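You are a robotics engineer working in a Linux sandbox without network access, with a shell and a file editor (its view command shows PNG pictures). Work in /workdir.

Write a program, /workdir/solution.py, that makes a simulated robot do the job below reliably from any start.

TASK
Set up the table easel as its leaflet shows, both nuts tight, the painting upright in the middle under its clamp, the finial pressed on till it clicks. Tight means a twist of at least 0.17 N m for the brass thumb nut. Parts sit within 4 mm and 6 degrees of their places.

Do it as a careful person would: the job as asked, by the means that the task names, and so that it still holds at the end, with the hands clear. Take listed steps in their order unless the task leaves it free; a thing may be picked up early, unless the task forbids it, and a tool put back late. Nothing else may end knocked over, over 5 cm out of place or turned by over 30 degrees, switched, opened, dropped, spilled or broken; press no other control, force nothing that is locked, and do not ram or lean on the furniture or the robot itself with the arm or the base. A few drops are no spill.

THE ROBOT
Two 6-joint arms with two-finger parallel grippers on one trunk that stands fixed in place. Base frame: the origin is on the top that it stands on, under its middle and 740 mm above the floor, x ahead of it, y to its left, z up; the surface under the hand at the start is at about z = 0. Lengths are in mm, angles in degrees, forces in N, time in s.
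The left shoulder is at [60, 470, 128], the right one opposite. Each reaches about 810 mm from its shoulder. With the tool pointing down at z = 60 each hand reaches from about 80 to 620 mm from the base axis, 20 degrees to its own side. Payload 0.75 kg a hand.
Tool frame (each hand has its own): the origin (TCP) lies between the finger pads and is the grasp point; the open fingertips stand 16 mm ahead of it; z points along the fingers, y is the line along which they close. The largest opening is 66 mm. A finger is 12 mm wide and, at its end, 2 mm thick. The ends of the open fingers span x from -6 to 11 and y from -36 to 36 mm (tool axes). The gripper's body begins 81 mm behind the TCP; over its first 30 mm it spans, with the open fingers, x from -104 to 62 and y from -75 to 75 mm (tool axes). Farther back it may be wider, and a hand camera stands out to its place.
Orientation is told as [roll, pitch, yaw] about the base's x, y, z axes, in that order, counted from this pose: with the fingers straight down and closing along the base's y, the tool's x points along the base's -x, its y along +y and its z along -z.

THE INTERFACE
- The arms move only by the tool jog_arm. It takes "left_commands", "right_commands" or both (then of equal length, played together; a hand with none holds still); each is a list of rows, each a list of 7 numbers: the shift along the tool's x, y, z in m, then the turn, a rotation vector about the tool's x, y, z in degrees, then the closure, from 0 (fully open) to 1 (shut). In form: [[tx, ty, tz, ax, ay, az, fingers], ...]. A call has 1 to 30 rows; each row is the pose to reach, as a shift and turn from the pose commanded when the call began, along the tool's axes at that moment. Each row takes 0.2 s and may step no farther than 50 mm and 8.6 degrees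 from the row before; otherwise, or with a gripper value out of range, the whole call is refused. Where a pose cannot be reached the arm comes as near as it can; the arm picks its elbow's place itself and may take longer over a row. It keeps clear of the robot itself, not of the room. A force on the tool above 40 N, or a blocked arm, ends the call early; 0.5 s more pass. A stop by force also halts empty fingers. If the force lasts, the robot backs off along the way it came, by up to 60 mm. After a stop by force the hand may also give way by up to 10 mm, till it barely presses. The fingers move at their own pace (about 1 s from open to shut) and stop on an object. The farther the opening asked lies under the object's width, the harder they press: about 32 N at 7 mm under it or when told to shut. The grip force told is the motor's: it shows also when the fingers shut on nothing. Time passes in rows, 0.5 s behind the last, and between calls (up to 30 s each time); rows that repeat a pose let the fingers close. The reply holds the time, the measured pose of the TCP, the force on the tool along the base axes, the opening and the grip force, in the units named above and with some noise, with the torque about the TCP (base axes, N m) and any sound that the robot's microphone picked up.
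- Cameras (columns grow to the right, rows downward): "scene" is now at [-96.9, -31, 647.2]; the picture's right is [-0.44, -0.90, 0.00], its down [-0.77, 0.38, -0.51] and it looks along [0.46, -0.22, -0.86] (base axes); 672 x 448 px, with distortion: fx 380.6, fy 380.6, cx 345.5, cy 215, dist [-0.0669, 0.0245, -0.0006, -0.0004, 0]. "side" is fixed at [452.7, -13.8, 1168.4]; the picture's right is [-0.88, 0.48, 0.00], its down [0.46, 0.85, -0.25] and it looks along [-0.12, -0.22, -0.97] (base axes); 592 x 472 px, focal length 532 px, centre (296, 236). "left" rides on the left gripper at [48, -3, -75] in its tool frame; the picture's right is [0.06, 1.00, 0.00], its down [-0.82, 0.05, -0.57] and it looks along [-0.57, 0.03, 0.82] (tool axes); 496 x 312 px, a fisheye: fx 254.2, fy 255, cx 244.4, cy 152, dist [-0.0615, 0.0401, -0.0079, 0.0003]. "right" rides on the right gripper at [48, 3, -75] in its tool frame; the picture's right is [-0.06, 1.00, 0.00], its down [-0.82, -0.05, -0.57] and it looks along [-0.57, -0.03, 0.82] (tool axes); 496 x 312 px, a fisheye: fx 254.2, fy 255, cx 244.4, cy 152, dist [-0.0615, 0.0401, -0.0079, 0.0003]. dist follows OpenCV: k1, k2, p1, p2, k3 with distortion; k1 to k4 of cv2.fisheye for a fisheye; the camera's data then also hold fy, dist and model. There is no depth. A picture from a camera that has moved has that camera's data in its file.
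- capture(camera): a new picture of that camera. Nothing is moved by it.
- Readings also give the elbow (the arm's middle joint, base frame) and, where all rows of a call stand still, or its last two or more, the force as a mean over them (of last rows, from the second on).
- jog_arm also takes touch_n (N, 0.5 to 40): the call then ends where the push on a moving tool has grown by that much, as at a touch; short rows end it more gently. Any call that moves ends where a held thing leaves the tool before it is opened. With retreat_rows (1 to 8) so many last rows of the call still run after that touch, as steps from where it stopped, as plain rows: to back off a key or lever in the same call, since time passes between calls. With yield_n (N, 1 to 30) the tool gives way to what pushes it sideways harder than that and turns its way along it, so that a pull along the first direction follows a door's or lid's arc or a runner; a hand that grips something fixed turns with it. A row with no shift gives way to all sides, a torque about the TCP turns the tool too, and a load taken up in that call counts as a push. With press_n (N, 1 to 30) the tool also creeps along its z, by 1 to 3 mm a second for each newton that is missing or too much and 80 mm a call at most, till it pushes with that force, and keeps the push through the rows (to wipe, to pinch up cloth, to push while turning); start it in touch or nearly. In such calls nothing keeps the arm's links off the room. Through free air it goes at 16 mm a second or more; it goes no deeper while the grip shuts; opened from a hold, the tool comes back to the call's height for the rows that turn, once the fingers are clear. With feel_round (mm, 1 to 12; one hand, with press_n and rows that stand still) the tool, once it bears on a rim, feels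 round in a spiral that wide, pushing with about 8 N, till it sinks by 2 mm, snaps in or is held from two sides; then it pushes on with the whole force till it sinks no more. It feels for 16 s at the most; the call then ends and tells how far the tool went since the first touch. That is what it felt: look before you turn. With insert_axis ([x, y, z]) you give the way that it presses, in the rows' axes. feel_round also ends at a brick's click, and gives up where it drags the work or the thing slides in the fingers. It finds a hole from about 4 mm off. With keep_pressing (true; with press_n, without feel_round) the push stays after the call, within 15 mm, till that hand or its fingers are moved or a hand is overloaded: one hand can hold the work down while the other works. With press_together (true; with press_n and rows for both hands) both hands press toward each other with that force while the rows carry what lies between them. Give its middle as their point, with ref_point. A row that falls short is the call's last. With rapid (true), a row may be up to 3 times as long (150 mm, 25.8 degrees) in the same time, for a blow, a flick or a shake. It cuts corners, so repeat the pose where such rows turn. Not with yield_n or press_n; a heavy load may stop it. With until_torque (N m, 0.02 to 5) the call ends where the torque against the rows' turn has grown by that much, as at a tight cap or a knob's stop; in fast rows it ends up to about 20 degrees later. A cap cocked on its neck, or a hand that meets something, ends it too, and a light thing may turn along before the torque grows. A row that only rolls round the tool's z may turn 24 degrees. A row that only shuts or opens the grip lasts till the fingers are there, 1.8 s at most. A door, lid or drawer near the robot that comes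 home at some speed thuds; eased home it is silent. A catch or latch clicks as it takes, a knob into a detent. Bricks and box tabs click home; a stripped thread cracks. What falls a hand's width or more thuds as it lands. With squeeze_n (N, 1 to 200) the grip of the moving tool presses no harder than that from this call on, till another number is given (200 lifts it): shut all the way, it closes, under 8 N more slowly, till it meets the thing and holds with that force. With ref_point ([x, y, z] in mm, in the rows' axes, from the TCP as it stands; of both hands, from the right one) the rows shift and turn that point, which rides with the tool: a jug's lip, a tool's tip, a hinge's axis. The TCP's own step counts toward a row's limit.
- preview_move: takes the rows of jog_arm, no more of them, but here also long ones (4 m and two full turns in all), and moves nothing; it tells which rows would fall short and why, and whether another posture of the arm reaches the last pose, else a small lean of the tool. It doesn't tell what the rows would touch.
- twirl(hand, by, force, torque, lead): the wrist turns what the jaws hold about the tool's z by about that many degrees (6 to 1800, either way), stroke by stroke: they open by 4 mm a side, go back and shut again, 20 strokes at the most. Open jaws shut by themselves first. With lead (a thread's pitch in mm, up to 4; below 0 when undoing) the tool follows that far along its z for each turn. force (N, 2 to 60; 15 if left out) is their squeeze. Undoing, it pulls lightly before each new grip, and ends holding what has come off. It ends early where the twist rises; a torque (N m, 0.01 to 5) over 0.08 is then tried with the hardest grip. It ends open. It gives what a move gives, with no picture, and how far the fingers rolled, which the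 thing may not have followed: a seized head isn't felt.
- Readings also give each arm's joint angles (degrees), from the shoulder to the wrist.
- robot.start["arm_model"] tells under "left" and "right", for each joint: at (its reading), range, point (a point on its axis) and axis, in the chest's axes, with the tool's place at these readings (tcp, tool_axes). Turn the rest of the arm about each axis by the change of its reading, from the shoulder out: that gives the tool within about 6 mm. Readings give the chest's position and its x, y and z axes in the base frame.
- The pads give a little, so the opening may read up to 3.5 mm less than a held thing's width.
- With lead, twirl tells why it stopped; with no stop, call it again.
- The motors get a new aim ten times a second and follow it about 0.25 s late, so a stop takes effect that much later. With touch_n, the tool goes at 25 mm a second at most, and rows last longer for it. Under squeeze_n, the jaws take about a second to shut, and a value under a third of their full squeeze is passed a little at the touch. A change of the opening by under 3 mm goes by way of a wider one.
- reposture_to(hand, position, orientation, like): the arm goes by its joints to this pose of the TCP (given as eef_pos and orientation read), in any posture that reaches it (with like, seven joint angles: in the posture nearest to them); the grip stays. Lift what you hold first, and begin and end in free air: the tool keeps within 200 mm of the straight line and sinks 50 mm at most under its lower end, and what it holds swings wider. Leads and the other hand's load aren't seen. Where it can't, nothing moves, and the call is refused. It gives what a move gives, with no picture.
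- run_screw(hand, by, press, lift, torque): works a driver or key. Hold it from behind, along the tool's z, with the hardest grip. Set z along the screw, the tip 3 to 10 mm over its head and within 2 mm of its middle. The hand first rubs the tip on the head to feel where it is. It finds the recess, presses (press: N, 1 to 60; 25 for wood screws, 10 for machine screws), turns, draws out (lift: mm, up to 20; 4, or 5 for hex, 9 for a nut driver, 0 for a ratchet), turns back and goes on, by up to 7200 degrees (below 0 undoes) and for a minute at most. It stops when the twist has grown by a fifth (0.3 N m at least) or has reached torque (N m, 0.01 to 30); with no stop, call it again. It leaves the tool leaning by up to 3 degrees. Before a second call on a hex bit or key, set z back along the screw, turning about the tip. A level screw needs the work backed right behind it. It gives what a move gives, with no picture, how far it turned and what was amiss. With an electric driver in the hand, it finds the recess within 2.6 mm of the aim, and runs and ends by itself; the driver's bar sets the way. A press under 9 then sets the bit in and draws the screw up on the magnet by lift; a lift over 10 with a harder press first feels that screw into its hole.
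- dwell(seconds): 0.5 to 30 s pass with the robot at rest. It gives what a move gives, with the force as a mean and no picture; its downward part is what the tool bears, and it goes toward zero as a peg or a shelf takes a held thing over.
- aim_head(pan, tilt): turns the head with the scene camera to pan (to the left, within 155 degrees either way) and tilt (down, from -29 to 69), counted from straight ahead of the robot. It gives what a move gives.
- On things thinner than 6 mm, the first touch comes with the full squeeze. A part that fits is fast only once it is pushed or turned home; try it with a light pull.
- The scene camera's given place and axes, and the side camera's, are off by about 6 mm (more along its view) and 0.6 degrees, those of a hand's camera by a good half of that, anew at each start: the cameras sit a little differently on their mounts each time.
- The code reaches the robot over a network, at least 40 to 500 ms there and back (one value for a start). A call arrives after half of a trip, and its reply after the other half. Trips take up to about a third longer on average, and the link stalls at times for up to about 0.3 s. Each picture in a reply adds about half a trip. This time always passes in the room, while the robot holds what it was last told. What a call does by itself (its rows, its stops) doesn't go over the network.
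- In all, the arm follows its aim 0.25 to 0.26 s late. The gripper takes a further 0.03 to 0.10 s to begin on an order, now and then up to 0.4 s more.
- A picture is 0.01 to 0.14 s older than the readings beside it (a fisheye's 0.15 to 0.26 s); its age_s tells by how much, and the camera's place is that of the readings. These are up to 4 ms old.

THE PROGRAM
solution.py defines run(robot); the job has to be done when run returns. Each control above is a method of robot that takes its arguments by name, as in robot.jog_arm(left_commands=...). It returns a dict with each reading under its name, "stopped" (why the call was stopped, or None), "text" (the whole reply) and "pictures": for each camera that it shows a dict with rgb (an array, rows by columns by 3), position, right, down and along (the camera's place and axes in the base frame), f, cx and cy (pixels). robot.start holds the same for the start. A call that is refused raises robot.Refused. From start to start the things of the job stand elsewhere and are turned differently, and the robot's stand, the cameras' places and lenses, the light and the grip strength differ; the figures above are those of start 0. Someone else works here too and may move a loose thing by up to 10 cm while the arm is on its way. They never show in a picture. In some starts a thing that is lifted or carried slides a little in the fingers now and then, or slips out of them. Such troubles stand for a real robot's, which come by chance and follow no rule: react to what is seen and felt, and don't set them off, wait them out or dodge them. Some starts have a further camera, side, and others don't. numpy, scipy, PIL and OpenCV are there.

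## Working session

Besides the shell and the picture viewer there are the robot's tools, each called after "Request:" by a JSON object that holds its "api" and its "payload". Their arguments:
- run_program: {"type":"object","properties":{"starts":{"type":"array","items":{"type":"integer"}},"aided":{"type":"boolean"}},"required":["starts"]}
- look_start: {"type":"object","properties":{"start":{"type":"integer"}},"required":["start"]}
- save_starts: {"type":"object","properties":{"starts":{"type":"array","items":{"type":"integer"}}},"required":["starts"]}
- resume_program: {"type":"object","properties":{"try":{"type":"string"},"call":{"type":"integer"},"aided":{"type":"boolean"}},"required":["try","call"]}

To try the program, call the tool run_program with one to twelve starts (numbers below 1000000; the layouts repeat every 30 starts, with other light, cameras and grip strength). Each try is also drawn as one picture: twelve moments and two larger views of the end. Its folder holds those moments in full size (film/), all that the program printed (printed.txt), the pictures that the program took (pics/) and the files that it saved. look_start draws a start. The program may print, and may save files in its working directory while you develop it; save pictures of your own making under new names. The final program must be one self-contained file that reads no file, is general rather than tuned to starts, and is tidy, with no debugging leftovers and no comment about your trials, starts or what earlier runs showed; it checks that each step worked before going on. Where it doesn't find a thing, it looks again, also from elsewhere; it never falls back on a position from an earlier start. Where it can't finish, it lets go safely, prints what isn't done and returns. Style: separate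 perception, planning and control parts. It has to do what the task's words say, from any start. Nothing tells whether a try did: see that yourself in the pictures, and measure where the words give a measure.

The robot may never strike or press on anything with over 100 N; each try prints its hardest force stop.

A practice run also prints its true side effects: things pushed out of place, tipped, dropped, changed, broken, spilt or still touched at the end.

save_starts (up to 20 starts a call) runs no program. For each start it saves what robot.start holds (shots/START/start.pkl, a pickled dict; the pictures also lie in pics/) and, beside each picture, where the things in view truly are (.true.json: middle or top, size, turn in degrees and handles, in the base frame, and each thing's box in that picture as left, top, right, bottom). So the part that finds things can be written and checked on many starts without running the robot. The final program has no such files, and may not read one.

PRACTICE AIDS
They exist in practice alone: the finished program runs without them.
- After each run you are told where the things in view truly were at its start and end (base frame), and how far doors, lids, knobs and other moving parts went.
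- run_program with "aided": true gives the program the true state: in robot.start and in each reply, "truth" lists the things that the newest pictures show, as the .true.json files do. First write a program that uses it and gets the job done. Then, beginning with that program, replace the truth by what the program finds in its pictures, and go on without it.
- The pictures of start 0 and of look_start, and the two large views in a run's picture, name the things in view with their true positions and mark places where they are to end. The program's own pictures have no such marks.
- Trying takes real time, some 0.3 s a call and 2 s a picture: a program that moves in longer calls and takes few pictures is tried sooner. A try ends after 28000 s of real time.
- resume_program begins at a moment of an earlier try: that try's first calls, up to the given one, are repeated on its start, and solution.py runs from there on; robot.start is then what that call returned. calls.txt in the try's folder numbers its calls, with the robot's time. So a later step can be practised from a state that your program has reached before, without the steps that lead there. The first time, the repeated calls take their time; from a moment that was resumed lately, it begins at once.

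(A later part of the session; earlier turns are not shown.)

```bash
cd /workdir && cat src/p40_plan.py src/p50_arm.py
```

```text
# ----------------------------------------------------------------------------
# Planning: grasps, seats, viewpoints and routes that the arm reaches and that touch nothing
# ----------------------------------------------------------------------------
PARKED = np.array([0.0, -12, 82, 0, 106, 0])
HOVER, LOOK_BACK, PICK_PLAY, RELEASE_PLAY, ROUTE_MARGIN = 25.0, 45.0, 18.0, 11.0, 18.0

PECK_ABOVE, PECK_BELOW, PECK_INSIDE = 3.0, -4.0, -6.5

Choice = collections.namedtuple("Choice", "cost label")
Plan = collections.namedtuple("Plan", "cost side grasp tool")
NO_CHOICE = Choice(np.inf, None)


def posture(side, tool):
    """The joint angles for a pose of the tool, if they lie within their ranges."""
    joints = joints_for(side, tool)
    if joints is not None and np.all(joints > JOINT_RANGES[:, 0]) and np.all(joints < JOINT_RANGES[:, 1]):
        return joints
    return None


def strain(joints):
    """A cost that grows toward the ends of the joints' ranges."""
    spare = np.minimum(joints - JOINT_RANGES[:, 0], JOINT_RANGES[:, 1] - joints)
    return np.sum(3 * np.exp(-spare / (8, 6, 10, 15, 7, 15))) + abs(joints[3]) / 150 + abs(joints[5]) / 400


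def room_round(side, joints, load, obstacles):
    """The least gap from the arm and its load (told in the tool's axes) to things, the table and the arm itself."""
    shoulder, upper, fore, hand = arm_bulks(side, joints, load)
    return min(Bulk.joined([upper, fore, hand]).gap(obstacles), hand.gap(Bulk.joined([shoulder, upper])), hand.lowest(),
               guard_gap(side, tool_at(side, joints)) / 2 + 3)


def crowding(side, joints, opening, obstacles):
    """A cost that grows as the arm and its fingers come near things, endless where they might touch."""
    arm_gap, fingers = room_round(side, joints, Bulk(), obstacles), fingers_bulk(opening).at(tool_at(side, joints))
    if arm_gap < 3 or fingers.lowest() < 0.5:
        return np.inf
    finger_gap = fingers.gap(obstacles)
    return np.inf if finger_gap < 0.5 else 4 * np.exp(-arm_gap / 10) + 2 * np.exp(-finger_gap / 4)


def cheapest(side, ways, opening, obstacles):
    """The best of some ways, each given as a cost, the poses of the tool that it takes and a label."""
    reached = []
    for cost, tools, label in ways:
        postures = list(itertools.takewhile(lambda joints: joints is not None, (posture(side, tool) for tool in tools)))
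        if len(postures) == len(tools):
            reached.append((cost + max(map(strain, postures)), postures, label))
    best = NO_CHOICE
    for cost, postures, label in sorted(reached, key=lambda way: way[0]):
        total = cost
        for joints in postures:
            if total < best.cost:
                total = max(total, cost + crowding(side, joints, opening, obstacles))
        if total < best.cost:
            best = Choice(total, label)
    return best


def opening_for(width, play):
    return min(width + play, FULL_OPENING)


def clear_height(kind, in_hand, up=Z):
    """How far the fingers have to rise to be clear of a part that they stood round; up is told in its axes."""
    level = pose(rotation=Rotation.align_vectors([Z], [up])[0].as_matrix())
    top = -kind.shape.bulk.at(POINTING_DOWN @ level).lowest()
    return top - fingers_bulk(0).at(level @ inverse(in_hand)).lowest() + 10


def pick_poses(thing, tool):
    """The tool's poses for a pick: at the grasp, clear above it, and drawn back for a first look."""
    up = thing.frame[:3, 2] if thing.step else Z
    above = moved(tool, up * clear_height(thing.kind, inverse(tool) @ thing.frame, up @ thing.frame[:3, :3]))
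    return tool, above, above @ shift(z=-LOOK_BACK)


def choose_pick(side, thing, grasp, obstacles, near=None):
    """Which of the part's like turns to grasp it in; the label is the tool's pose."""
    ways = []
    for like in thing.kind.turns:
        tool = thing.frame @ like @ grasp.tool
        if tool[2, 2] < -0.2:
            swing = 0.0 if near is None else np.linalg.norm(difference(tool, near)[3:]) / 60
            shunned = sum(6 * np.exp(-np.linalg.norm(difference(tool, failed)) / 10) for failed in thing.failed_picks)
            ways.append((swing + shunned, pick_poses(thing, tool), tool))
    return cheapest(side, ways, opening_for(grasp.width, PICK_PLAY), obstacles)


def choose_seating(side, step, seat, in_hand, width, obstacles, near=None):
    """In which of its like turns to put the part on, and how high to let go; the label holds the two."""
    ways, hand = [], inverse(in_hand)
    clear = max(step.entry + HOVER, clear_height(step.kind, in_hand))
    for like, release in itertools.product(step.kind.turns, np.arange(0, step.slide + 1, 5)):
        tools = [seat @ shift(z=height) @ like @ hand for height in (release, (release + clear) / 2, clear)]
        swing = 0.0 if near is None else np.linalg.norm(difference(tools[-1], near)[3:]) / 30
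        ways.append((swing + release / 15, tools, (like, release)))
    return cheapest(side, ways, opening_for(width, RELEASE_PLAY), obstacles)


def plan_transfer(side, thing, step, seat, obstacles, near=None):
    """The best grasp that serves both to pick the part and to put it on its seat."""
    best = Plan(np.inf, side, None, None)
    for grasp in sorted(thing.kind.grasps, key=lambda grasp: grasp.cost):
        if grasp.cost >= best.cost or step.kind is NUT and grasp.cost > 0:
            break
        pick = choose_pick(side, thing, grasp, obstacles, near)
        if grasp.cost + pick.cost < best.cost:
            seating = choose_seating(side, step, seat, inverse(grasp.tool), grasp.width, obstacles)
            if grasp.cost + pick.cost + seating.cost < best.cost:
                best = Plan(grasp.cost + pick.cost + seating.cost, side, grasp, pick.label)
    return best


def free_spots(kind, obstacles):
    """Frames for a part on the open table, the handiest for the right arm first."""
    spots = []
    for x, y in itertools.product(range(150, 421, 30), range(-510, 151, 30)):
        frame = lying(x, y, -90)
        gap = kind.shape.bulk.at(frame).gap(obstacles)
        if gap > 35:
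            spots.append((abs(np.hypot(*(frame[:2, 3] - SHOULDER["right"][:2])) - 400) / 4 - gap, frame))
    return [frame for _, frame in sorted(spots, key=lambda spot: spot[0])]


def plan_relay(side, thing, step, seat, obstacles, near=None):
    """A plan to set the part down where the right arm can get a grasp that suits its seat; with that spot."""
    picks = [(grasp, choose_pick(side, thing, grasp, obstacles, near)) for grasp in thing.kind.grasps]
    picks = sorted((pair for pair in picks if pair[1].label is not None), key=lambda pair: pair[0].cost + pair[1].cost)
    best = Plan(np.inf, side, None, None), None
    spots = free_spots(thing.kind, obstacles) if picks else []
    spots = [spot for spot in spots if np.linalg.norm(spot[:2, 3] - SHOULDER[side][:2]) < 640]
    for spot, yaw in itertools.product(spots[:30:3], (0, 30, -30) if thing.kind.symmetry > 90 else (0,)):
        frame = spot @ spin(Z, yaw)
        for grasp, pick in picks[:4]:
            cost = grasp.cost + pick.cost
            cost += choose_seating(side, on_table(thing.kind), frame, inverse(grasp.tool), grasp.width, obstacles).cost
            if cost < best[0].cost - 0.5:
                cost += plan_transfer("right", Thing(thing.kind, frame), step, seat, obstacles).cost
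                if cost < best[0].cost:
                    best = Plan(cost, side, grasp, pick.label), frame
                break
    return best


def as_built(thing):
    """Takes points from where they are meant to be, in the base's axes, to where this part on the easel has them."""
    return thing.frame @ inverse(thing.step.place)


def seat_for(step, easel):
    """Where the part has to go, as the parts that guide it really stand."""
    corners = 10.0 * np.array(list(itertools.product((-1, 1), repeat=3)))
    meant = np.concatenate([point + corners for _, point in step.gates])
    found = np.concatenate([apply(as_built(easel[guide]), point + corners) for guide, point in step.gates])
    rotation = Rotation.align_vectors(found - found.mean(axis=0), meant - meant.mean(axis=0))[0].as_matrix()
    return pose(found.mean(axis=0) - rotation @ meant.mean(axis=0), rotation) @ step.place


def gate_frame(step, index, easel):
    guide, point = step.gates[index]
    return pose(apply(as_built(easel[guide]), point), seat_for(step, easel))


def mouth_frame(step, index, height):
    """The frame on the part that passes along a gate's z, while it is so high over the gate.

    A part with two gates side by side takes them one by one: it see-saws about its other end.
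    """
    mouths = [apply(inverse(step.place), point) * (1, 1, 0) for _, point in step.gates]
    across = mouths[index - 1] - mouths[index]
    rise = (PECK_INSIDE if index else PECK_ABOVE) - height
    return pose(mouths[index], turn(np.degrees(np.cross(Z, across) * rise / (across @ across + 1))))


def choose_lookout(side, step, seat, in_hand, load, easel, lens, obstacles):
    """A pose near the one above the seat from which the guiding parts show best past the held one."""
    above = seat @ shift(z=step.entry + HOVER) @ inverse(in_hand)
    axes = (easel["base"].frame @ step.place)[:3, :3]
    best = Choice(np.inf, above)
    for offset in sorted(itertools.product((-70, -35, 0, 35, 70), (-70, -45, -22, 0, 22, 45), (0, 40)), key=np.linalg.norm):
        tool = moved(above, axes @ offset)
        joints, cost = posture(side, tool), np.linalg.norm(offset) / 500
        if cost + 0.1 > best.cost or joints is None or room_round(side, joints, load, obstacles) < 9:
            continue
        to_camera = inverse(tool @ NOMINAL_MOUNT[side])
        cost += strain(joints) / 30
        for guide, point in ((easel[name], point) for name, point in step.gates):
            blockers = [(thing.kind.shape, to_camera @ thing.frame) for thing in easel.values() if thing is not guide]
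            blockers += [(step.kind.shape, inverse(NOMINAL_MOUNT[side]) @ in_hand), *lens.blockers]
            point = apply(inverse(guide.step.place), point)
            cost += np.sqrt(doubt_left(lens, guide.kind, to_camera @ guide.frame, PLAY, blockers, point)[:2].sum())
        if cost < best.cost:
            best = Choice(cost, tool)
    return best.label


def viewpoints(side, target, obstacles, distances=(270, 330)):
    """Postures from which the hand's camera sees a point from above, beyond the fingers."""
    sight = np.array([-np.sin(np.radians(18)), 0, np.cos(np.radians(18))])
    result = []
    for yaw, roll, tilt in itertools.product(range(0, 360, 30), (-25, 0, 25), (-20, 0, 25, 50)):
        rotation = (spin(Z, yaw) @ spin(X, roll) @ POINTING_DOWN @ spin(Y, tilt))[:3, :3]
        for distance in distances:
            position = target - rotation @ (NOMINAL_MOUNT[side][:3, 3] + distance * sight)
            joints = posture(side, pose(position, rotation))
            if (rotation @ sight)[2] < -0.7 and joints is not None and strain(joints) < 2.2:
                if room_round(side, joints, fingers_bulk(FULL_OPENING), obstacles) > 35:
                    result.append(joints)
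                    break
    return result


def choose_overlook(side, start, spot, obstacles):
    """A posture near start from which the hand's camera looks steeply down on a spot, or None."""
    def cost(joints):
        eye = (tool_at(side, joints) @ NOMINAL_MOUNT[side])[:3, 3]
        return angle_between(eye - spot, Z) / 15 + strain(joints) + sweep(side, start, joints) / 500

    return min(viewpoints(side, spot, obstacles, (300, 360)), key=cost, default=None)


def choose_inspections(side, start, thing, easel, lens, obstacles):
    """Postures near start from which the camera sees the base and how high a part sits on the easel, the best first."""
    postures = viewpoints(side, apply(thing.frame, thing.kind.shape.centre), obstacles, (170, 230))
    choices = []
    for joints in sorted(postures, key=lambda joints: sweep(side, start, joints))[:24]:
        to_camera = inverse(tool_at(side, joints) @ NOMINAL_MOUNT[side])
        cost = sweep(side, start, joints) / 900 + strain(joints) / 10
        for seen, doubt, axes in ((thing, STUCK, [2]), (easel["base"], ROUGH, [0, 1])):
            blockers = [(other.kind.shape, to_camera @ other.frame) for other in easel.values() if other is not seen]
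            blockers += finger_blockers(NOMINAL_MOUNT[side], FULL_OPENING)
            cost += np.sqrt(doubt_left(lens, seen.kind, to_camera @ seen.frame, doubt, blockers, (0, 0, 0))[axes].sum())
        choices.append(Choice(cost, joints))
    return [choice.label for choice in sorted(choices, key=lambda choice: choice.cost)]


def sweep(side, start, end):
    """About how far (mm) the hand's outer parts go between two postures."""
    step = np.abs(joint_rates(side, (start + end) / 2) @ (end - start))
    return np.linalg.norm(step[:3]) + 2.6 * np.linalg.norm(step[3:])


def plan_route(side, start, goal, load, obstacles):
    """Postures from start to goal, to be joined in the joints; None if no way is found."""
    ends = [(joints, room_round(side, joints, load, obstacles)) for joints in (start, goal)]

    def is_free(joints):
        needed = min(ROUTE_MARGIN, *(gap - 1.5 + 0.12 * sweep(side, end, joints) for end, gap in ends))
        return room_round(side, joints, load, obstacles) > needed

    def is_open(a, b):
        count = int(sweep(side, a, b) / 16) + 2
        shares = sorted(np.arange(1, count) / count, key=lambda share: (round(share * count) % 4, abs(share - 0.5)))
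        return all(is_free(a + share * (b - a)) for share in shares)

    if is_open(start, goal):
        return [start, goal]
    routes = [[[start]], [[goal]]]
    for via in detours(side, start, goal):
        if is_free(via):
            joined = [next((route + [via] for route in half[:4] if is_open(route[-1], via)), None) for half in routes]
            if all(joined):
                return joined[0] + joined[1][-2::-1]
            for half, route in zip(routes, joined):
                if route:
                    half.insert(1, route)
    return None


def detours(side, start, goal):
    """Postures to go by: first those raised over the two ends and between them, then others at random."""
    for rise, share in itertools.product((50, 110, 180), (0.5, 0, 1)):
        joints = posture(side, moved(tool_at(side, start + share * (goal - start)), Z * rise))
        if joints is not None:
            yield joints
    chance = np.random.default_rng(0)
    for count in range(250):
        joints = start + chance.uniform() * (goal - start) + (0, -8, -8, 0, 0, 0)
        joints = joints + chance.normal(size=6) * (12, 14, 14, 8, 16, 12) * (0.6 + count / 150)
        yield np.clip(joints, *JOINT_RANGES.T)
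# ----------------------------------------------------------------------------
# Control: one arm, led in joint space against its sag and friction
# ----------------------------------------------------------------------------
class Setback(Exception):
    """Something didn't go as planned; the step may be tried anew."""


class Interrupted(Setback):
    """A move was ended by the robot itself: a force, a block, or a held thing that left the fingers."""


class Arm:
    """Joint angles and poses are the true ones here: the readings with the calibrated offsets added."""

    ROWS_PER_CALL = 30

    def __init__(self, robot, side):
        self.robot, self.side = robot, side
        self.offsets, self.mount, self.is_calibrated = np.zeros(6), NOMINAL_MOUNT[side], False
        self.trim = np.zeros((2, 6))
        self.closure, self.heard = 0.0, ""
        self.held = self.in_hand = self.as_taken = None
        self.read(robot.start)
        self.lose_aim()

    @property
    def joints(self):
        return self.reading + self.offsets

    @property
    def tool(self):
        return tool_at(self.side, self.joints)

    @property
    def load(self):
        """The bulk of the fingers and of what they hold, in the tool's axes."""
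        held = [self.held.kind.shape.bulk.at(self.in_hand)] if self.held else []
        return Bulk.joined([fingers_bulk(self.opening), *held])

    @property
    def bulk(self):
        return Bulk.joined(arm_bulks(self.side, self.joints, self.load))

    @property
    def has_clicked(self):
        return "snap" in self.heard or "click" in self.heard

    def read(self, reply):
        """Takes up a reply; the joint angles are sharpened with the finer readings of the tool's pose."""
        self.reply = reply
        self.heard += " ".join(line for line in reply["text"].splitlines() if line.startswith("heard"))
        angles = np.delete(reply[self.side + "_joint angles"], 2) * JOINT_SIGNS[self.side]
        rotation = Rotation.from_euler("xyz", reply[self.side + "_orientation"], degrees=True).as_matrix()
        told = pose(reply[self.side + "_eef_pos"], rotation @ POINTING_DOWN[:3, :3])
        rates = joint_rates(self.side, angles)
        miss = difference(told, tool_at(self.side, angles))
        self.reading = angles + np.linalg.solve(rates.T @ rates + 1.5 * np.eye(6), rates.T @ miss)
        self.opening = float(reply[self.side + "_opening"])
        self.twist = -np.dot(reply[self.side + "_wrist_torque"], told[:3, 2])
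        if self.held:
            self.held.frame = self.tool @ self.in_hand

    def hold(self, thing, in_hand):
        self.held, self.in_hand, self.as_taken = thing, in_hand, in_hand

    def lose_aim(self):
        """Notes that the pose which the robot counts as commanded is known only roughly."""
        self.aim, self.knows_aim = tool_at(self.side, self.reading), False

    def regain_aim(self):
        """In free air, tells the robot anew to stand where it stands."""
        if not self.knows_aim:
            aim = self.aim_for(self.joints, np.zeros(6))
            angles = Rotation.from_matrix(aim[:3, :3] @ POINTING_DOWN[:3, :3].T).as_euler("xyz", degrees=True)
            like = np.insert(self.reading * JOINT_SIGNS[self.side], 2, 0)
            self.read(self.robot.reposture_to(hand=self.side, position=aim[:3, 3].tolist(),
                                              orientation=angles.tolist(), like=like.tolist()))
            self.aim, self.knows_aim = aim, True

    def commands(self, aims):
        twists = [to_twist(inverse(self.aim) @ aim) for aim in aims]
        return {self.side + "_commands": [[*map(float, twist[:3] / 1000), *map(float, twist[3:]), self.closure]
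                                          for twist in twists]}

    def may_reach(self, *tools):
        """Whether the robot would let the tool go through poses nearby."""
        aims = [self.aim_for(joints_for(self.side, tool), np.zeros(6)) for tool in tools]
        return "fall short" not in self.robot.preview_move(**self.commands(aims))["text"]

    def jog(self, aims, **options):
        """Plays poses as the robot reckons them."""
        for first in range(0, len(aims), self.ROWS_PER_CALL):
            part = aims[first:first + self.ROWS_PER_CALL]
            self.read(self.robot.jog_arm(**self.commands(part), **options))
            self.aim = part[-1]
            if self.reply["stopped"]:
                self.lose_aim()
                raise Interrupted(self.reply["stopped"])

    def aim_for(self, joints, heading):
        sag, friction = sag_and_friction(self.side, joints)
        trim = self.trim[0] * (1 - heading) / 2 + self.trim[1] * (1 + heading) / 2
        return tool_at(self.side, joints - self.offsets - sag + friction * heading + trim)

    def follow(self, path, is_free=True):
        """Leads the joints through the path, a row for each; in free air it learns from where they end."""
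        heading, aims = np.zeros(6), []
        for before, joints in zip([self.joints, *path], path):
            heading = np.clip(heading + (joints - before) / 0.12, -1, 1)
            aims.append(self.aim_for(joints, heading))
        aims.append(self.aim_for(path[-1], 0.4 * heading))
        self.jog(within_row_limits(self.aim, aims))
        if is_free and self.knows_aim:
            miss = np.clip(path[-1] - self.joints, -0.5, 0.5)
            self.trim += 0.5 * miss * np.array([np.maximum(-heading, 0.3), np.maximum(heading, 0.3)])

    def move(self, *tools, pace=12.0, is_free=True):
        """Goes through the poses on straight lines, by pace mm a row."""
        path = []
        for start, end in zip([self.tool, *tools], tools):
            step = difference(end, start)
            count = int(max(np.linalg.norm(step[:3]), 4 * np.linalg.norm(step[3:])) / pace) + 1
            path += [joints_for(self.side, blend(start, end, (i + 1) / count)) for i in range(count)]
        if any(joints is None for joints in path):
            raise Setback("a move leads out of reach")
        self.follow(path, is_free)

    def travel(self, route, pace=40.0):
        """Goes through postures, starting and ending gently."""
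        marks = np.r_[0, np.cumsum([sweep(self.side, a, b) + 1e-3 for a, b in zip(route, route[1:])])]
        count = int(marks[-1] / pace) + 3
        speeds = np.minimum(np.minimum(np.arange(count), np.arange(count)[::-1]) + 1, 3)
        stations = np.union1d(marks[-1] * np.cumsum(speeds)[:-1] / speeds.sum(), marks[1:])
        self.follow(list(np.array([np.interp(stations, marks, joint) for joint in np.transpose(route)]).T))

    def miss(self, frame, in_hand=np.eye(4)):
        """By how much something that rides in the hand is off a frame, along that frame's axes."""
        return to_twist(inverse(frame) @ self.tool @ in_hand)

    def settle(self, frame, in_hand=np.eye(4), tolerance=0.4, pace=12.0):
        """Brings something that rides in the hand to a frame, closely so across that frame's z."""
        for _ in range(6):
            self.move(frame @ inverse(in_hand), pace=pace)
            miss = self.miss(frame, in_hand)
            if np.hypot(*miss[:2]) < tolerance and abs(miss[2]) < 1 + tolerance:
                break

    def push(self, line, height, mouth=np.eye(4), pace=1.7):
        """Moves a frame on the held part to a height on a line's z, where it may meet something; tells where it got to."""
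        self.move(line @ shift(z=height) @ inverse(self.in_hand @ mouth), pace=pace, is_free=False)
        return self.miss(line, self.in_hand @ mouth)

    def roll(self, angle, **options):
        """Turns the wrist alone."""
        count = int(abs(angle) / 23) + 1
        self.jog([self.aim @ spin(Z, angle * (i + 1) / count) for i in range(count)], **options)

    def open_to(self, opening):
        self.closure = float(np.clip(1 - opening / FULL_OPENING, 0, 1))
        self.jog([self.aim] * 2)

    def look(self):
        view = View(self.robot.capture(camera=self.side)["pictures"][self.side], self.tool @ self.mount, POSE_NOISE * 2,
                    finger_blockers(self.mount, self.opening))
        self.last_view = view
        return view


def within_row_limits(start, aims):
    """The poses, with others put between where a step is more than a row may take."""
    result = []
    for before, aim in zip([start, *aims], aims):
        step = difference(aim, before)
        count = int(max(np.linalg.norm(step[:3]) / 46, np.linalg.norm(step[3:]) / 8)) + 1
        result += [blend(before, aim, (i + 1) / count) for i in range(count)]
    return result
```

```bash
cd /workdir && cat src/p60_job.py
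```

```text
# ----------------------------------------------------------------------------
# Control: the job, step by step
# ----------------------------------------------------------------------------
SEARCH_SPIRAL = [0.42 * np.sqrt(max(count - 1, 0)) * np.array([np.cos(2.4 * count), np.sin(2.4 * count)]) for count in range(24)]
STEADY, NUDGED = spreads(1, 1, 0.1, 0.05, 0.05, 0.4), spreads(6, 6, 0.1, 0.05, 0.05, 4)
LOOK_SPOTS = [np.array([x, y, 0.0]) for y in (-470, -330, -100, 80) for x in (330, 450, 200)]
RUB, STROKE, TIGHT, TOO_TIGHT = 5.0, (-160, 135), 0.24, 0.42


class Job:
    def __init__(self, robot):
        self.robot = robot
        self.arms = {side: Arm(robot, side) for side in SIDES}
        self.room, self.head_error = Room(), np.zeros(3)
        self.easel = self.room.easel

    def obstacles(self, arm, but=None):
        """What is in an arm's way; the other arm counts as parked."""
        other = next(side for side in SIDES if side != arm.side)
        return Bulk.joined([self.room.fixtures, *arm_bulks(other, PARKED, fingers_bulk(FULL_OPENING)),
                            *(thing.bulk for thing in self.room.others(arm.held, but))])

    def go(self, arm, joints, slack=0.0):
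        if joints is None:
            raise Setback("a pose is out of reach")
        arm.regain_aim()
        route = plan_route(arm.side, arm.joints, joints, arm.load, self.obstacles(arm).grown(slack))
        if route is None:
            raise Setback("no free way was found")
        arm.travel(route)
        if np.abs(arm.joints - joints).max() > 2.5:
            arm.lose_aim()
            raise Setback("the arm fell short")

    def park(self, arm):
        if np.abs(arm.joints - PARKED).max() > 3:
            self.go(arm, PARKED)

    def use(self, side):
        """Makes an arm ready for work, with the other one out of its way."""
        arm = self.arms[side]
        self.park(next(other for other in self.arms.values() if other is not arm))
        if not arm.is_calibrated:
            self.calibrate(arm)
        return arm

    def prepare(self):
        for arm in self.arms.values():
            arm.regain_aim()
            arm.closure = 0.0
            raised = next(raised for raised in (arm.joints + (0, -shoulder, -elbow, 0, shoulder + elbow, 0)
                                                for shoulder, elbow in np.linspace((0, 0), (30, 20), 16))
                          if tool_at(arm.side, raised)[2, 3] > 300)
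            arm.travel([arm.joints, np.clip(raised, *JOINT_RANGES.T), PARKED])
        for finder in self.head_views():
            if self.room.furnish(finder):
                self.room.fixtures = Bulk.joined([FIXTURES, find_side_wall(finder)])
                self.room.search(finder)
                return self.look_round(*(step.kind for step in STEPS))
        raise Setback("the base, the rack, the painting or the leaflet wasn't found")

    def head_views(self):
        """Pictures of the table from the head, in one turn of it after the other, with the arms out of the way."""
        for arm in self.arms.values():
            self.park(arm)
        for pan, tilt in ((-28, 58), (-12, 62), (-42, 54)):
            self.robot.aim_head(pan=pan, tilt=tilt)
            view = View(self.robot.capture(camera="scene")["pictures"]["scene"])
            view.pose = moved(view.pose, self.head_error)
            finder = Finder(view, Bulk.joined([OTHER_KIT, *(arm.bulk for arm in self.arms.values())]))
            finder.add(*self.room.things)
            yield finder

    def look_round(self, *kinds):
        """Looks down with a hand's camera on all that was seen only from afar, and further while such parts are missing."""
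        arm, room, spots = self.use("right"), self.room, list(LOOK_SPOTS)
        arm.closure = 0.0
        while spots:
            rough = [thing.frame[:3, 3] for thing in room.things if thing.is_rough and thing.holder is None]
            worths = [sum(np.exp(-np.linalg.norm(place - spot) ** 3 / 150 ** 3) for place in rough) for spot in spots]
            if max(worths) < 0.6 and not set(kinds) & set(room.missing()):
                return
            joints = choose_overlook(arm.side, arm.joints, spots.pop(int(np.argmax(worths))), self.obstacles(arm))
            if joints is not None:
                self.go(arm, joints)
                finder = Finder(arm.look(), OTHER_KIT)
                room.refresh(finder)
                finder.add(*room.things)
                room.search(finder)

    def calibrate(self, arm):
        """Looks at the base from the postures in which the arm is least sure of its camera."""
        base, is_first = self.easel["base"], not any(other.is_calibrated for other in self.arms.values())
        calibration = Calibration(arm.side, base.frame, (12, 12, 2) if is_first else (0.7, 0.7, 0.15))
        postures = viewpoints(arm.side, apply(base.frame, 20 * Z), self.obstacles(arm).grown(15))

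        def worth(joints):
            doubt = np.linalg.slogdet(calibration.expected(joints - arm.offsets)[1])[1]
            return doubt - sweep(arm.side, arm.joints, joints) / 250 - strain(joints)

        arm.closure = 0.0
        for _ in range(min(12, len(postures))):
            self.go(arm, postures.pop(int(np.argmax([worth(joints) for joints in postures]))), slack=12)
            if calibration.add(arm.look(), arm.reading, self.room.others(base)):
                arm.offsets, arm.mount, frame = calibration.unpacked(calibration.state)
                if is_first:
                    error = frame[:3, 3] - base.frame[:3, 3]
                    for thing in self.room.things:
                        thing.frame = moved(thing.frame, error)
                    base.frame, base.is_rough, self.head_error = frame, False, self.head_error + error
            if len(calibration.sightings) == 6 and calibration.fingers:
                arm.is_calibrated = True
                return
        raise Setback("the base wasn't seen well enough to calibrate the %s arm" % arm.side)

    def choose_work(self, step):
        """The loose part that is easiest to bring to the step's seat, its plan, and a spot if it must be relayed."""
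        seat, options = seat_for(step, self.easel), []
        loose = [thing for thing in self.room.things if thing.kind is step.kind and thing.step is None]
        for is_relay, side in ((False, "right"), (False, "left"), (True, "right"), (True, "left")):
            extra = 3.5 * is_relay + 1.5 * (side == "left")
            for thing in loose:
                if min((option[0] for option in options), default=np.inf) > extra + 2 + step.slide / 10:
                    plan, spot = self.plan(side, thing, step, seat, is_relay)
                    options.append((plan.cost + extra, thing, plan, spot))
        cost, thing, plan, spot = min(options, key=lambda option: option[0], default=(np.inf, None, None, None))
        if cost == np.inf:
            raise Setback("no grasp was found" if loose else "the part wasn't found")
        return thing, plan, spot

    def plan(self, side, thing, step, seat, is_relay, near=None):
        obstacles = self.obstacles(self.arms[side], thing)
        if is_relay:
            return plan_relay(side, thing, step, seat, obstacles, near)
        return plan_transfer(side, thing, step, seat, obstacles, near), None

    def sight(self, arm, thing, is_near=False):
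        if not self.room.confirm(Finder(arm.look()), thing, is_near):
            self.room.things.remove(thing)
            raise Setback("the part isn't where it was seen")

    def fetch(self, step):
        """Gets a part for the step into a hand, by way of a spot on the table if need be; tells that arm."""
        for _ in range(8):
            thing, plan, spot = self.choose_work(step)
            arm = self.use(plan.side)
            arm.closure = 1 - opening_for(plan.grasp.width, PICK_PLAY) / FULL_OPENING
            self.go(arm, posture(arm.side, pick_poses(thing, plan.tool)[2]))
            self.sight(arm, thing)
            plan, spot = self.plan(arm.side, thing, step, seat_for(step, self.easel), spot is not None, arm.tool)
            if plan.grasp is None:
                continue
            thing.failed_picks.append(plan.tool)
            if not arm.may_reach(*pick_poses(thing, plan.tool)[::-1]):
                continue
            above = self.grip(arm, thing, plan)
            arm.move(moved(arm.tool, 8 * Z), pace=4, is_free=False)
            arm.move(above, pace=8)
            if spot is None:
                return arm
            self.set_down(arm, spot)
        raise Setback("no grasp was found")

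    def grip(self, arm, thing, plan):
        """Takes hold of a part; tells the pose above it that the hand came from."""
        in_part = inverse(thing.frame) @ plan.tool
        arm.closure = 1 - opening_for(plan.grasp.width, PICK_PLAY) / FULL_OPENING
        self.go(arm, posture(arm.side, pick_poses(thing, plan.tool)[1]))
        self.sight(arm, thing, is_near=True)
        tool, above, _ = pick_poses(thing, thing.frame @ in_part)
        arm.move(above, moved(tool, 5 * unit(above[:3, 3] - tool[:3, 3])), pace=9)
        if np.linalg.norm(arm.miss(tool)[:3]) > 10:
            arm.move(above, is_free=False)
            raise Setback("the fingers met something on their way down")
        arm.settle(tool, tolerance=0.9, pace=4)
        in_hand = inverse(arm.tool) @ thing.frame
        arm.open_to(0)
        if not -4.5 < arm.opening - plan.grasp.width < 2:
            arm.open_to(opening_for(plan.grasp.width, PICK_PLAY))
            arm.move(above)
            raise Setback("the fingers didn't close on the part")
        off_centre = apply(in_hand @ in_part, PINCH)[1]
        thing.failed_picks.clear()
        thing.holder = thing.step and thing.holder
        arm.hold(thing, shift(y=-off_centre) @ in_hand)
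        arm.width = plan.grasp.width
        return above

    def measure_held(self, arm, view):
        """Finds how the part really sits in the fingers: about as it was taken, or else it has slipped."""
        firm, slipped = (locate(view, arm.held.kind, arm.tool @ in_hand, carried(doubt, pose(-PINCH) @ in_hand),
                                self.easel.values(), tries, rides_along=True)
                         for in_hand, doubt, tries in ((arm.as_taken, GRIP, 2), (arm.in_hand, SLIP, 6)))
        has_slipped = slipped.evidence > firm.evidence + 0.2 * slipped.count + 3
        fit = slipped if has_slipped else firm
        if fit.share < 0.45:
            raise Setback("the part wasn't seen in the fingers")
        arm.held.frame, arm.in_hand = fit.frame, inverse(arm.tool) @ fit.frame
        if has_slipped:
            arm.as_taken = arm.in_hand

    def seating(self, arm, step, seat, near=None):
        choice = choose_seating(arm.side, step, seat, arm.in_hand, arm.width, self.obstacles(arm), near)
        if choice.label is None:
            raise Setback("the part can't be seated as it is held")
        return choice.label

    def measure(self, arm, step, doubt):
        """Measures the held part, the base and the parts that guide the held one in one picture."""
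        view = arm.look()
        self.measure_held(arm, view)
        shows_base = self.room.measure_base(view, STEADY)
        for guide in (self.easel[name] for name, _ in step.gates if name != "base"):
            fit = locate(view, guide.kind, guide.frame, doubt, self.room.others(guide), rides_along=shows_base)
            if fit.share > 0.6 and fit.count > 12:
                guide.frame = fit.frame

    def bring(self, arm, step):
        """Takes the held part to just above where it goes on; tells the step for its turn, and the height to let go at."""
        seat, obstacles = seat_for(step, self.easel), self.obstacles(arm)
        like, release = self.seating(arm, step, seat)
        self.go(arm, posture(arm.side, choose_lookout(arm.side, step, seat @ like, arm.in_hand, arm.load, self.easel,
                                                      arm.last_view, obstacles)))
        self.measure(arm, step, PLAY)
        seat = seat_for(step, self.easel)
        like, release = self.seating(arm, step, seat, arm.tool)
        arm.move(*(seat @ shift(z=height) @ like @ inverse(arm.in_hand) for height in (step.entry + HOVER, step.entry + 7)), pace=10)
        return step._replace(place=step.place @ like), release

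    def peck(self, arm, step, index, line):
        """Pushes the held part lightly at a gate; tells how far aside of the line it went in, None if it didn't."""
        below, inside = (mouth_frame(step, index, height) for height in (PECK_BELOW, PECK_INSIDE))
        if arm.push(line, PECK_BELOW, below)[2] > -1.8:
            return None
        arm.push(line, PECK_INSIDE, inside)
        self.measure_held(arm, arm.look())
        miss = arm.miss(line, arm.in_hand @ inside)
        return miss[:2] if miss[2] < -3.5 else None

    def rub(self, arm, step, pressed):
        """From a pose of the tool in which the held part bears on a post, draws it to and fro in a zigzag: the post
        follows only as far as its play goes. Tells whether the step has such a post."""
        if not any(self.easel[name].kind is POST for name, _ in step.gates):
            return False
        base = self.easel["base"].frame
        upright = step.place[0, 3] - (inverse(base) @ pressed @ arm.in_hand)[0, 3]
        ways = np.interp(np.arange(1, 19), (0, 5, 14, 18), (0, upright + RUB, upright - RUB, 0))
        arm.move(*(moved(pressed, base[:3, :3] @ BEAM[:3, :3] @ (way, (-1) ** (count // 2), 0)) for count, way in enumerate(ways)),
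                 pressed, pace=5, is_free=False)
        return True

    def pass_gate(self, arm, step, index):
        """Feels the held part into a close fit; tells how far aside of the gate it went in."""
        above, below = (mouth_frame(step, index, height) for height in (PECK_ABOVE, PECK_BELOW))
        for aside in SEARCH_SPIRAL:
            line = gate_frame(step, index, self.easel) @ shift(*aside)
            arm.settle(line @ shift(z=PECK_ABOVE), arm.in_hand @ above, tolerance=0.6, pace=5)
            miss = self.peck(arm, step, index, line)
            if miss is None and self.rub(arm, step, line @ shift(z=PECK_BELOW) @ inverse(arm.in_hand @ below)):
                miss = self.peck(arm, step, index, line)
            if miss is not None:
                return aside + miss / 2
            arm.push(line, PECK_ABOVE + 1, above, pace=4)
            self.measure(arm, step, PLAY / 9)
        raise Setback("the part doesn't go in")

    def slide(self, arm, step, line, bottom):
        """Slides the held part down a line's z to a height; where it binds, it is rubbed on, or else lifted and tried
        a little aside. Tells whether it got there."""
        for count, aside in enumerate(SEARCH_SPIRAL[1:7]):
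            if count:
                arm.push(line, arm.miss(line, arm.in_hand)[2] + 3)
                self.measure_held(arm, arm.look())
            height = aim = arm.miss(line, arm.in_hand)[2]
            while height < aim + 3.5 and aim > bottom:
                aim = max(min(height, aim) - 9, bottom)
                height = arm.push(line @ shift(*aside), aim, pace=3)[2]
                if height > max(aim + 3.5, bottom + 4.5):
                    aim = height - 4.5
                    if self.rub(arm, step, line @ shift(*aside, aim) @ inverse(arm.in_hand)):
                        height = arm.miss(line, arm.in_hand)[2]
            if height < bottom + 4.5:
                return True
        return False

    def pass_gates(self, arm, step):
        """Takes the held part through its gates; tells the line along which it has gone in."""
        aside = np.zeros(2)
        for index, (_, point) in enumerate(step.gates):
            seat, height = seat_for(step, self.easel), apply(inverse(step.place), point)[2]
            if arm.miss(seat, arm.in_hand)[2] > height + 15 and not self.slide(arm, step, seat @ shift(*aside), height + 8):
                raise Setback("the part binds on its way down")
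            aside = self.pass_gate(arm, step, index) / len(step.gates)
        return seat_for(step, self.easel) @ shift(*aside)

    def lower(self, arm, step, line, release):
        """Takes the held part, which is through its gates, down to the height to let go at or as far as it goes."""
        self.slide(arm, step, line @ step.snug, release or -2.5)
        self.measure_held(arm, arm.look())
        miss = arm.miss(line, arm.in_hand)
        deepest_gate = min(apply(inverse(step.place), point)[2] for _, point in step.gates)
        if np.hypot(*miss[:2]) > 9 or miss[2] > deepest_gate - 2.5 or np.hypot(*miss[3:5]) > 8:
            raise Setback("the part has slid in the fingers instead of going in")

    def press_on(self, arm, line):
        """Pushes the held finial down its dowel, a little harder each time, till it clicks."""
        for height in (1, -2, -4, -6, -8, -10):
            if arm.has_clicked:
                return
            arm.push(line, height)
        if not arm.has_clicked:
            raise Setback("the finial doesn't click")

    def regrip(self, arm, nut, step):
        """Lets go of a nut on its stud, winds the wrist back and takes the nut anew; tells its height over its seat."""
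        arm.held = None
        arm.open_to(opening_for(arm.width, RELEASE_PLAY))
        arm.roll(STROKE[0] - arm.joints[5])
        fit = locate(arm.look(), NUT, nut.frame, spreads(1.5, 1.5, 1.5, 1, 1, 0.1), self.room.others(nut))
        seat = seat_for(step, self.easel)
        place = apply(inverse(seat), fit.frame[:3, 3])
        if fit.share < 0.4 or np.hypot(*place[:2]) > 7:
            raise Setback("the nut has left its stud")
        nut.frame = pose(fit.frame[:3, 3], seat)
        upright = turn(np.degrees(np.cross(arm.tool[:3, 2], -seat[:3, 2]))) @ arm.tool[:3, :3]
        arm.settle(pose(apply(nut.frame, 21 * Z), upright), tolerance=0.6, pace=4)
        arm.open_to(0)
        arm.hold(nut, inverse(arm.tool) @ nut.frame)
        return place[2]

    def tighten(self, arm):
        """Turns a nut that has begun to bear a little further; tells whether it stood against a firm twist."""
        twists = []
        while len(twists) < 10 and sum(twist > TOO_TIGHT for twist in twists) < 2:
            arm.roll(3)
            twists.append(arm.twist)
        arm.roll(-2)
        return sorted(twists)[-2] > TIGHT

    def screw_on(self, arm, step):
        """Runs the held nut down its stud, stroke by stroke, till it is tight."""
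        nut, height = arm.held, step.entry
        for _ in range(20):
            try:
                arm.roll(STROKE[1] - arm.joints[5], until_torque=0.15)
            except Interrupted:
                if self.tighten(arm) and height < 3:
                    return
            height = self.regrip(arm, nut, step)
        raise Setback("the nut doesn't come tight")

    def let_go(self, arm, clear):
        """Opens the fingers and draws them off along the part's z, by so much at least."""
        thing, arm.held = arm.held, None
        start, up = arm.tool, thing.frame[:3, 2]
        arm.closure = 1 - opening_for(arm.width, RELEASE_PLAY) / FULL_OPENING
        arm.follow([arm.joints] * 3, is_free=False)
        arm.move(moved(start, up * max(clear, clear_height(thing.kind, arm.in_hand))), pace=9)

    def set_down(self, arm, spot):
        like, _ = self.seating(arm, on_table(arm.held.kind), spot)
        self.go(arm, posture(arm.side, spot @ shift(z=HOVER) @ like @ inverse(arm.in_hand)))
        self.measure_held(arm, arm.look())
        self.slide(arm, on_table(arm.held.kind), spot @ like, -2)
        self.let_go(arm, HOVER)

    def inspect(self, arm, thing):
        """Looks at a part on the easel from aside; tells how high over its seat it is."""
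        arm.closure = 0.0
        obstacles = self.obstacles(arm)
        for joints in choose_inspections(arm.side, arm.joints, thing, self.easel, arm.last_view, obstacles)[:4]:
            self.go(arm, joints)
            view = arm.look()
            shows_base = self.room.measure_base(view, NUDGED)
            seat = seat_for(thing.step, self.easel)
            fit = locate(view, thing.kind, seat, STUCK, self.room.others(thing), 6, rides_along=shows_base)
            if fit.share > 0.5 and fit.count > 20:
                thing.frame = fit.frame
                return apply(inverse(seat), fit.frame[:3, 3])[2]
        raise Setback("the part isn't seen on the easel")

    def reseat(self, arm, thing):
        """Takes a part that hangs on its way down anew, and slides it further."""
        step, seat = thing.step, seat_for(thing.step, self.easel)
        plan = plan_transfer(arm.side, thing, step, seat, self.obstacles(arm, thing), arm.tool)
        if plan.grasp is None:
            raise Setback("no grasp was found")
        self.grip(arm, thing, plan)
        like, release = self.seating(arm, step, seat, arm.tool)
        self.slide(arm, step, seat @ like @ step.snug, release or -2.5)
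        self.let_go(arm, HOVER)

    def mount(self, step):
        arm = self.fetch(step)
        thing, arm.heard = arm.held, ""
        step, release = self.bring(arm, step)
        line = self.pass_gates(arm, step)
        if step.kind is NUT:
            self.screw_on(arm, step)
        elif step.kind is FINIAL:
            self.press_on(arm, line)
        else:
            self.lower(arm, step, line, release)
        self.let_go(arm, step.entry + HOVER - release)
        thing.step, thing.frame, thing.holder = step, seat_for(step, self.easel), self.easel["base"]
        self.easel[step.name] = thing
        for _ in range(3):
            if self.inspect(arm, thing) < 2.8:
                thing.frame = seat_for(step, self.easel)
                return
            self.reseat(arm, thing)
        raise Setback("the part doesn't come down to its seat")
```

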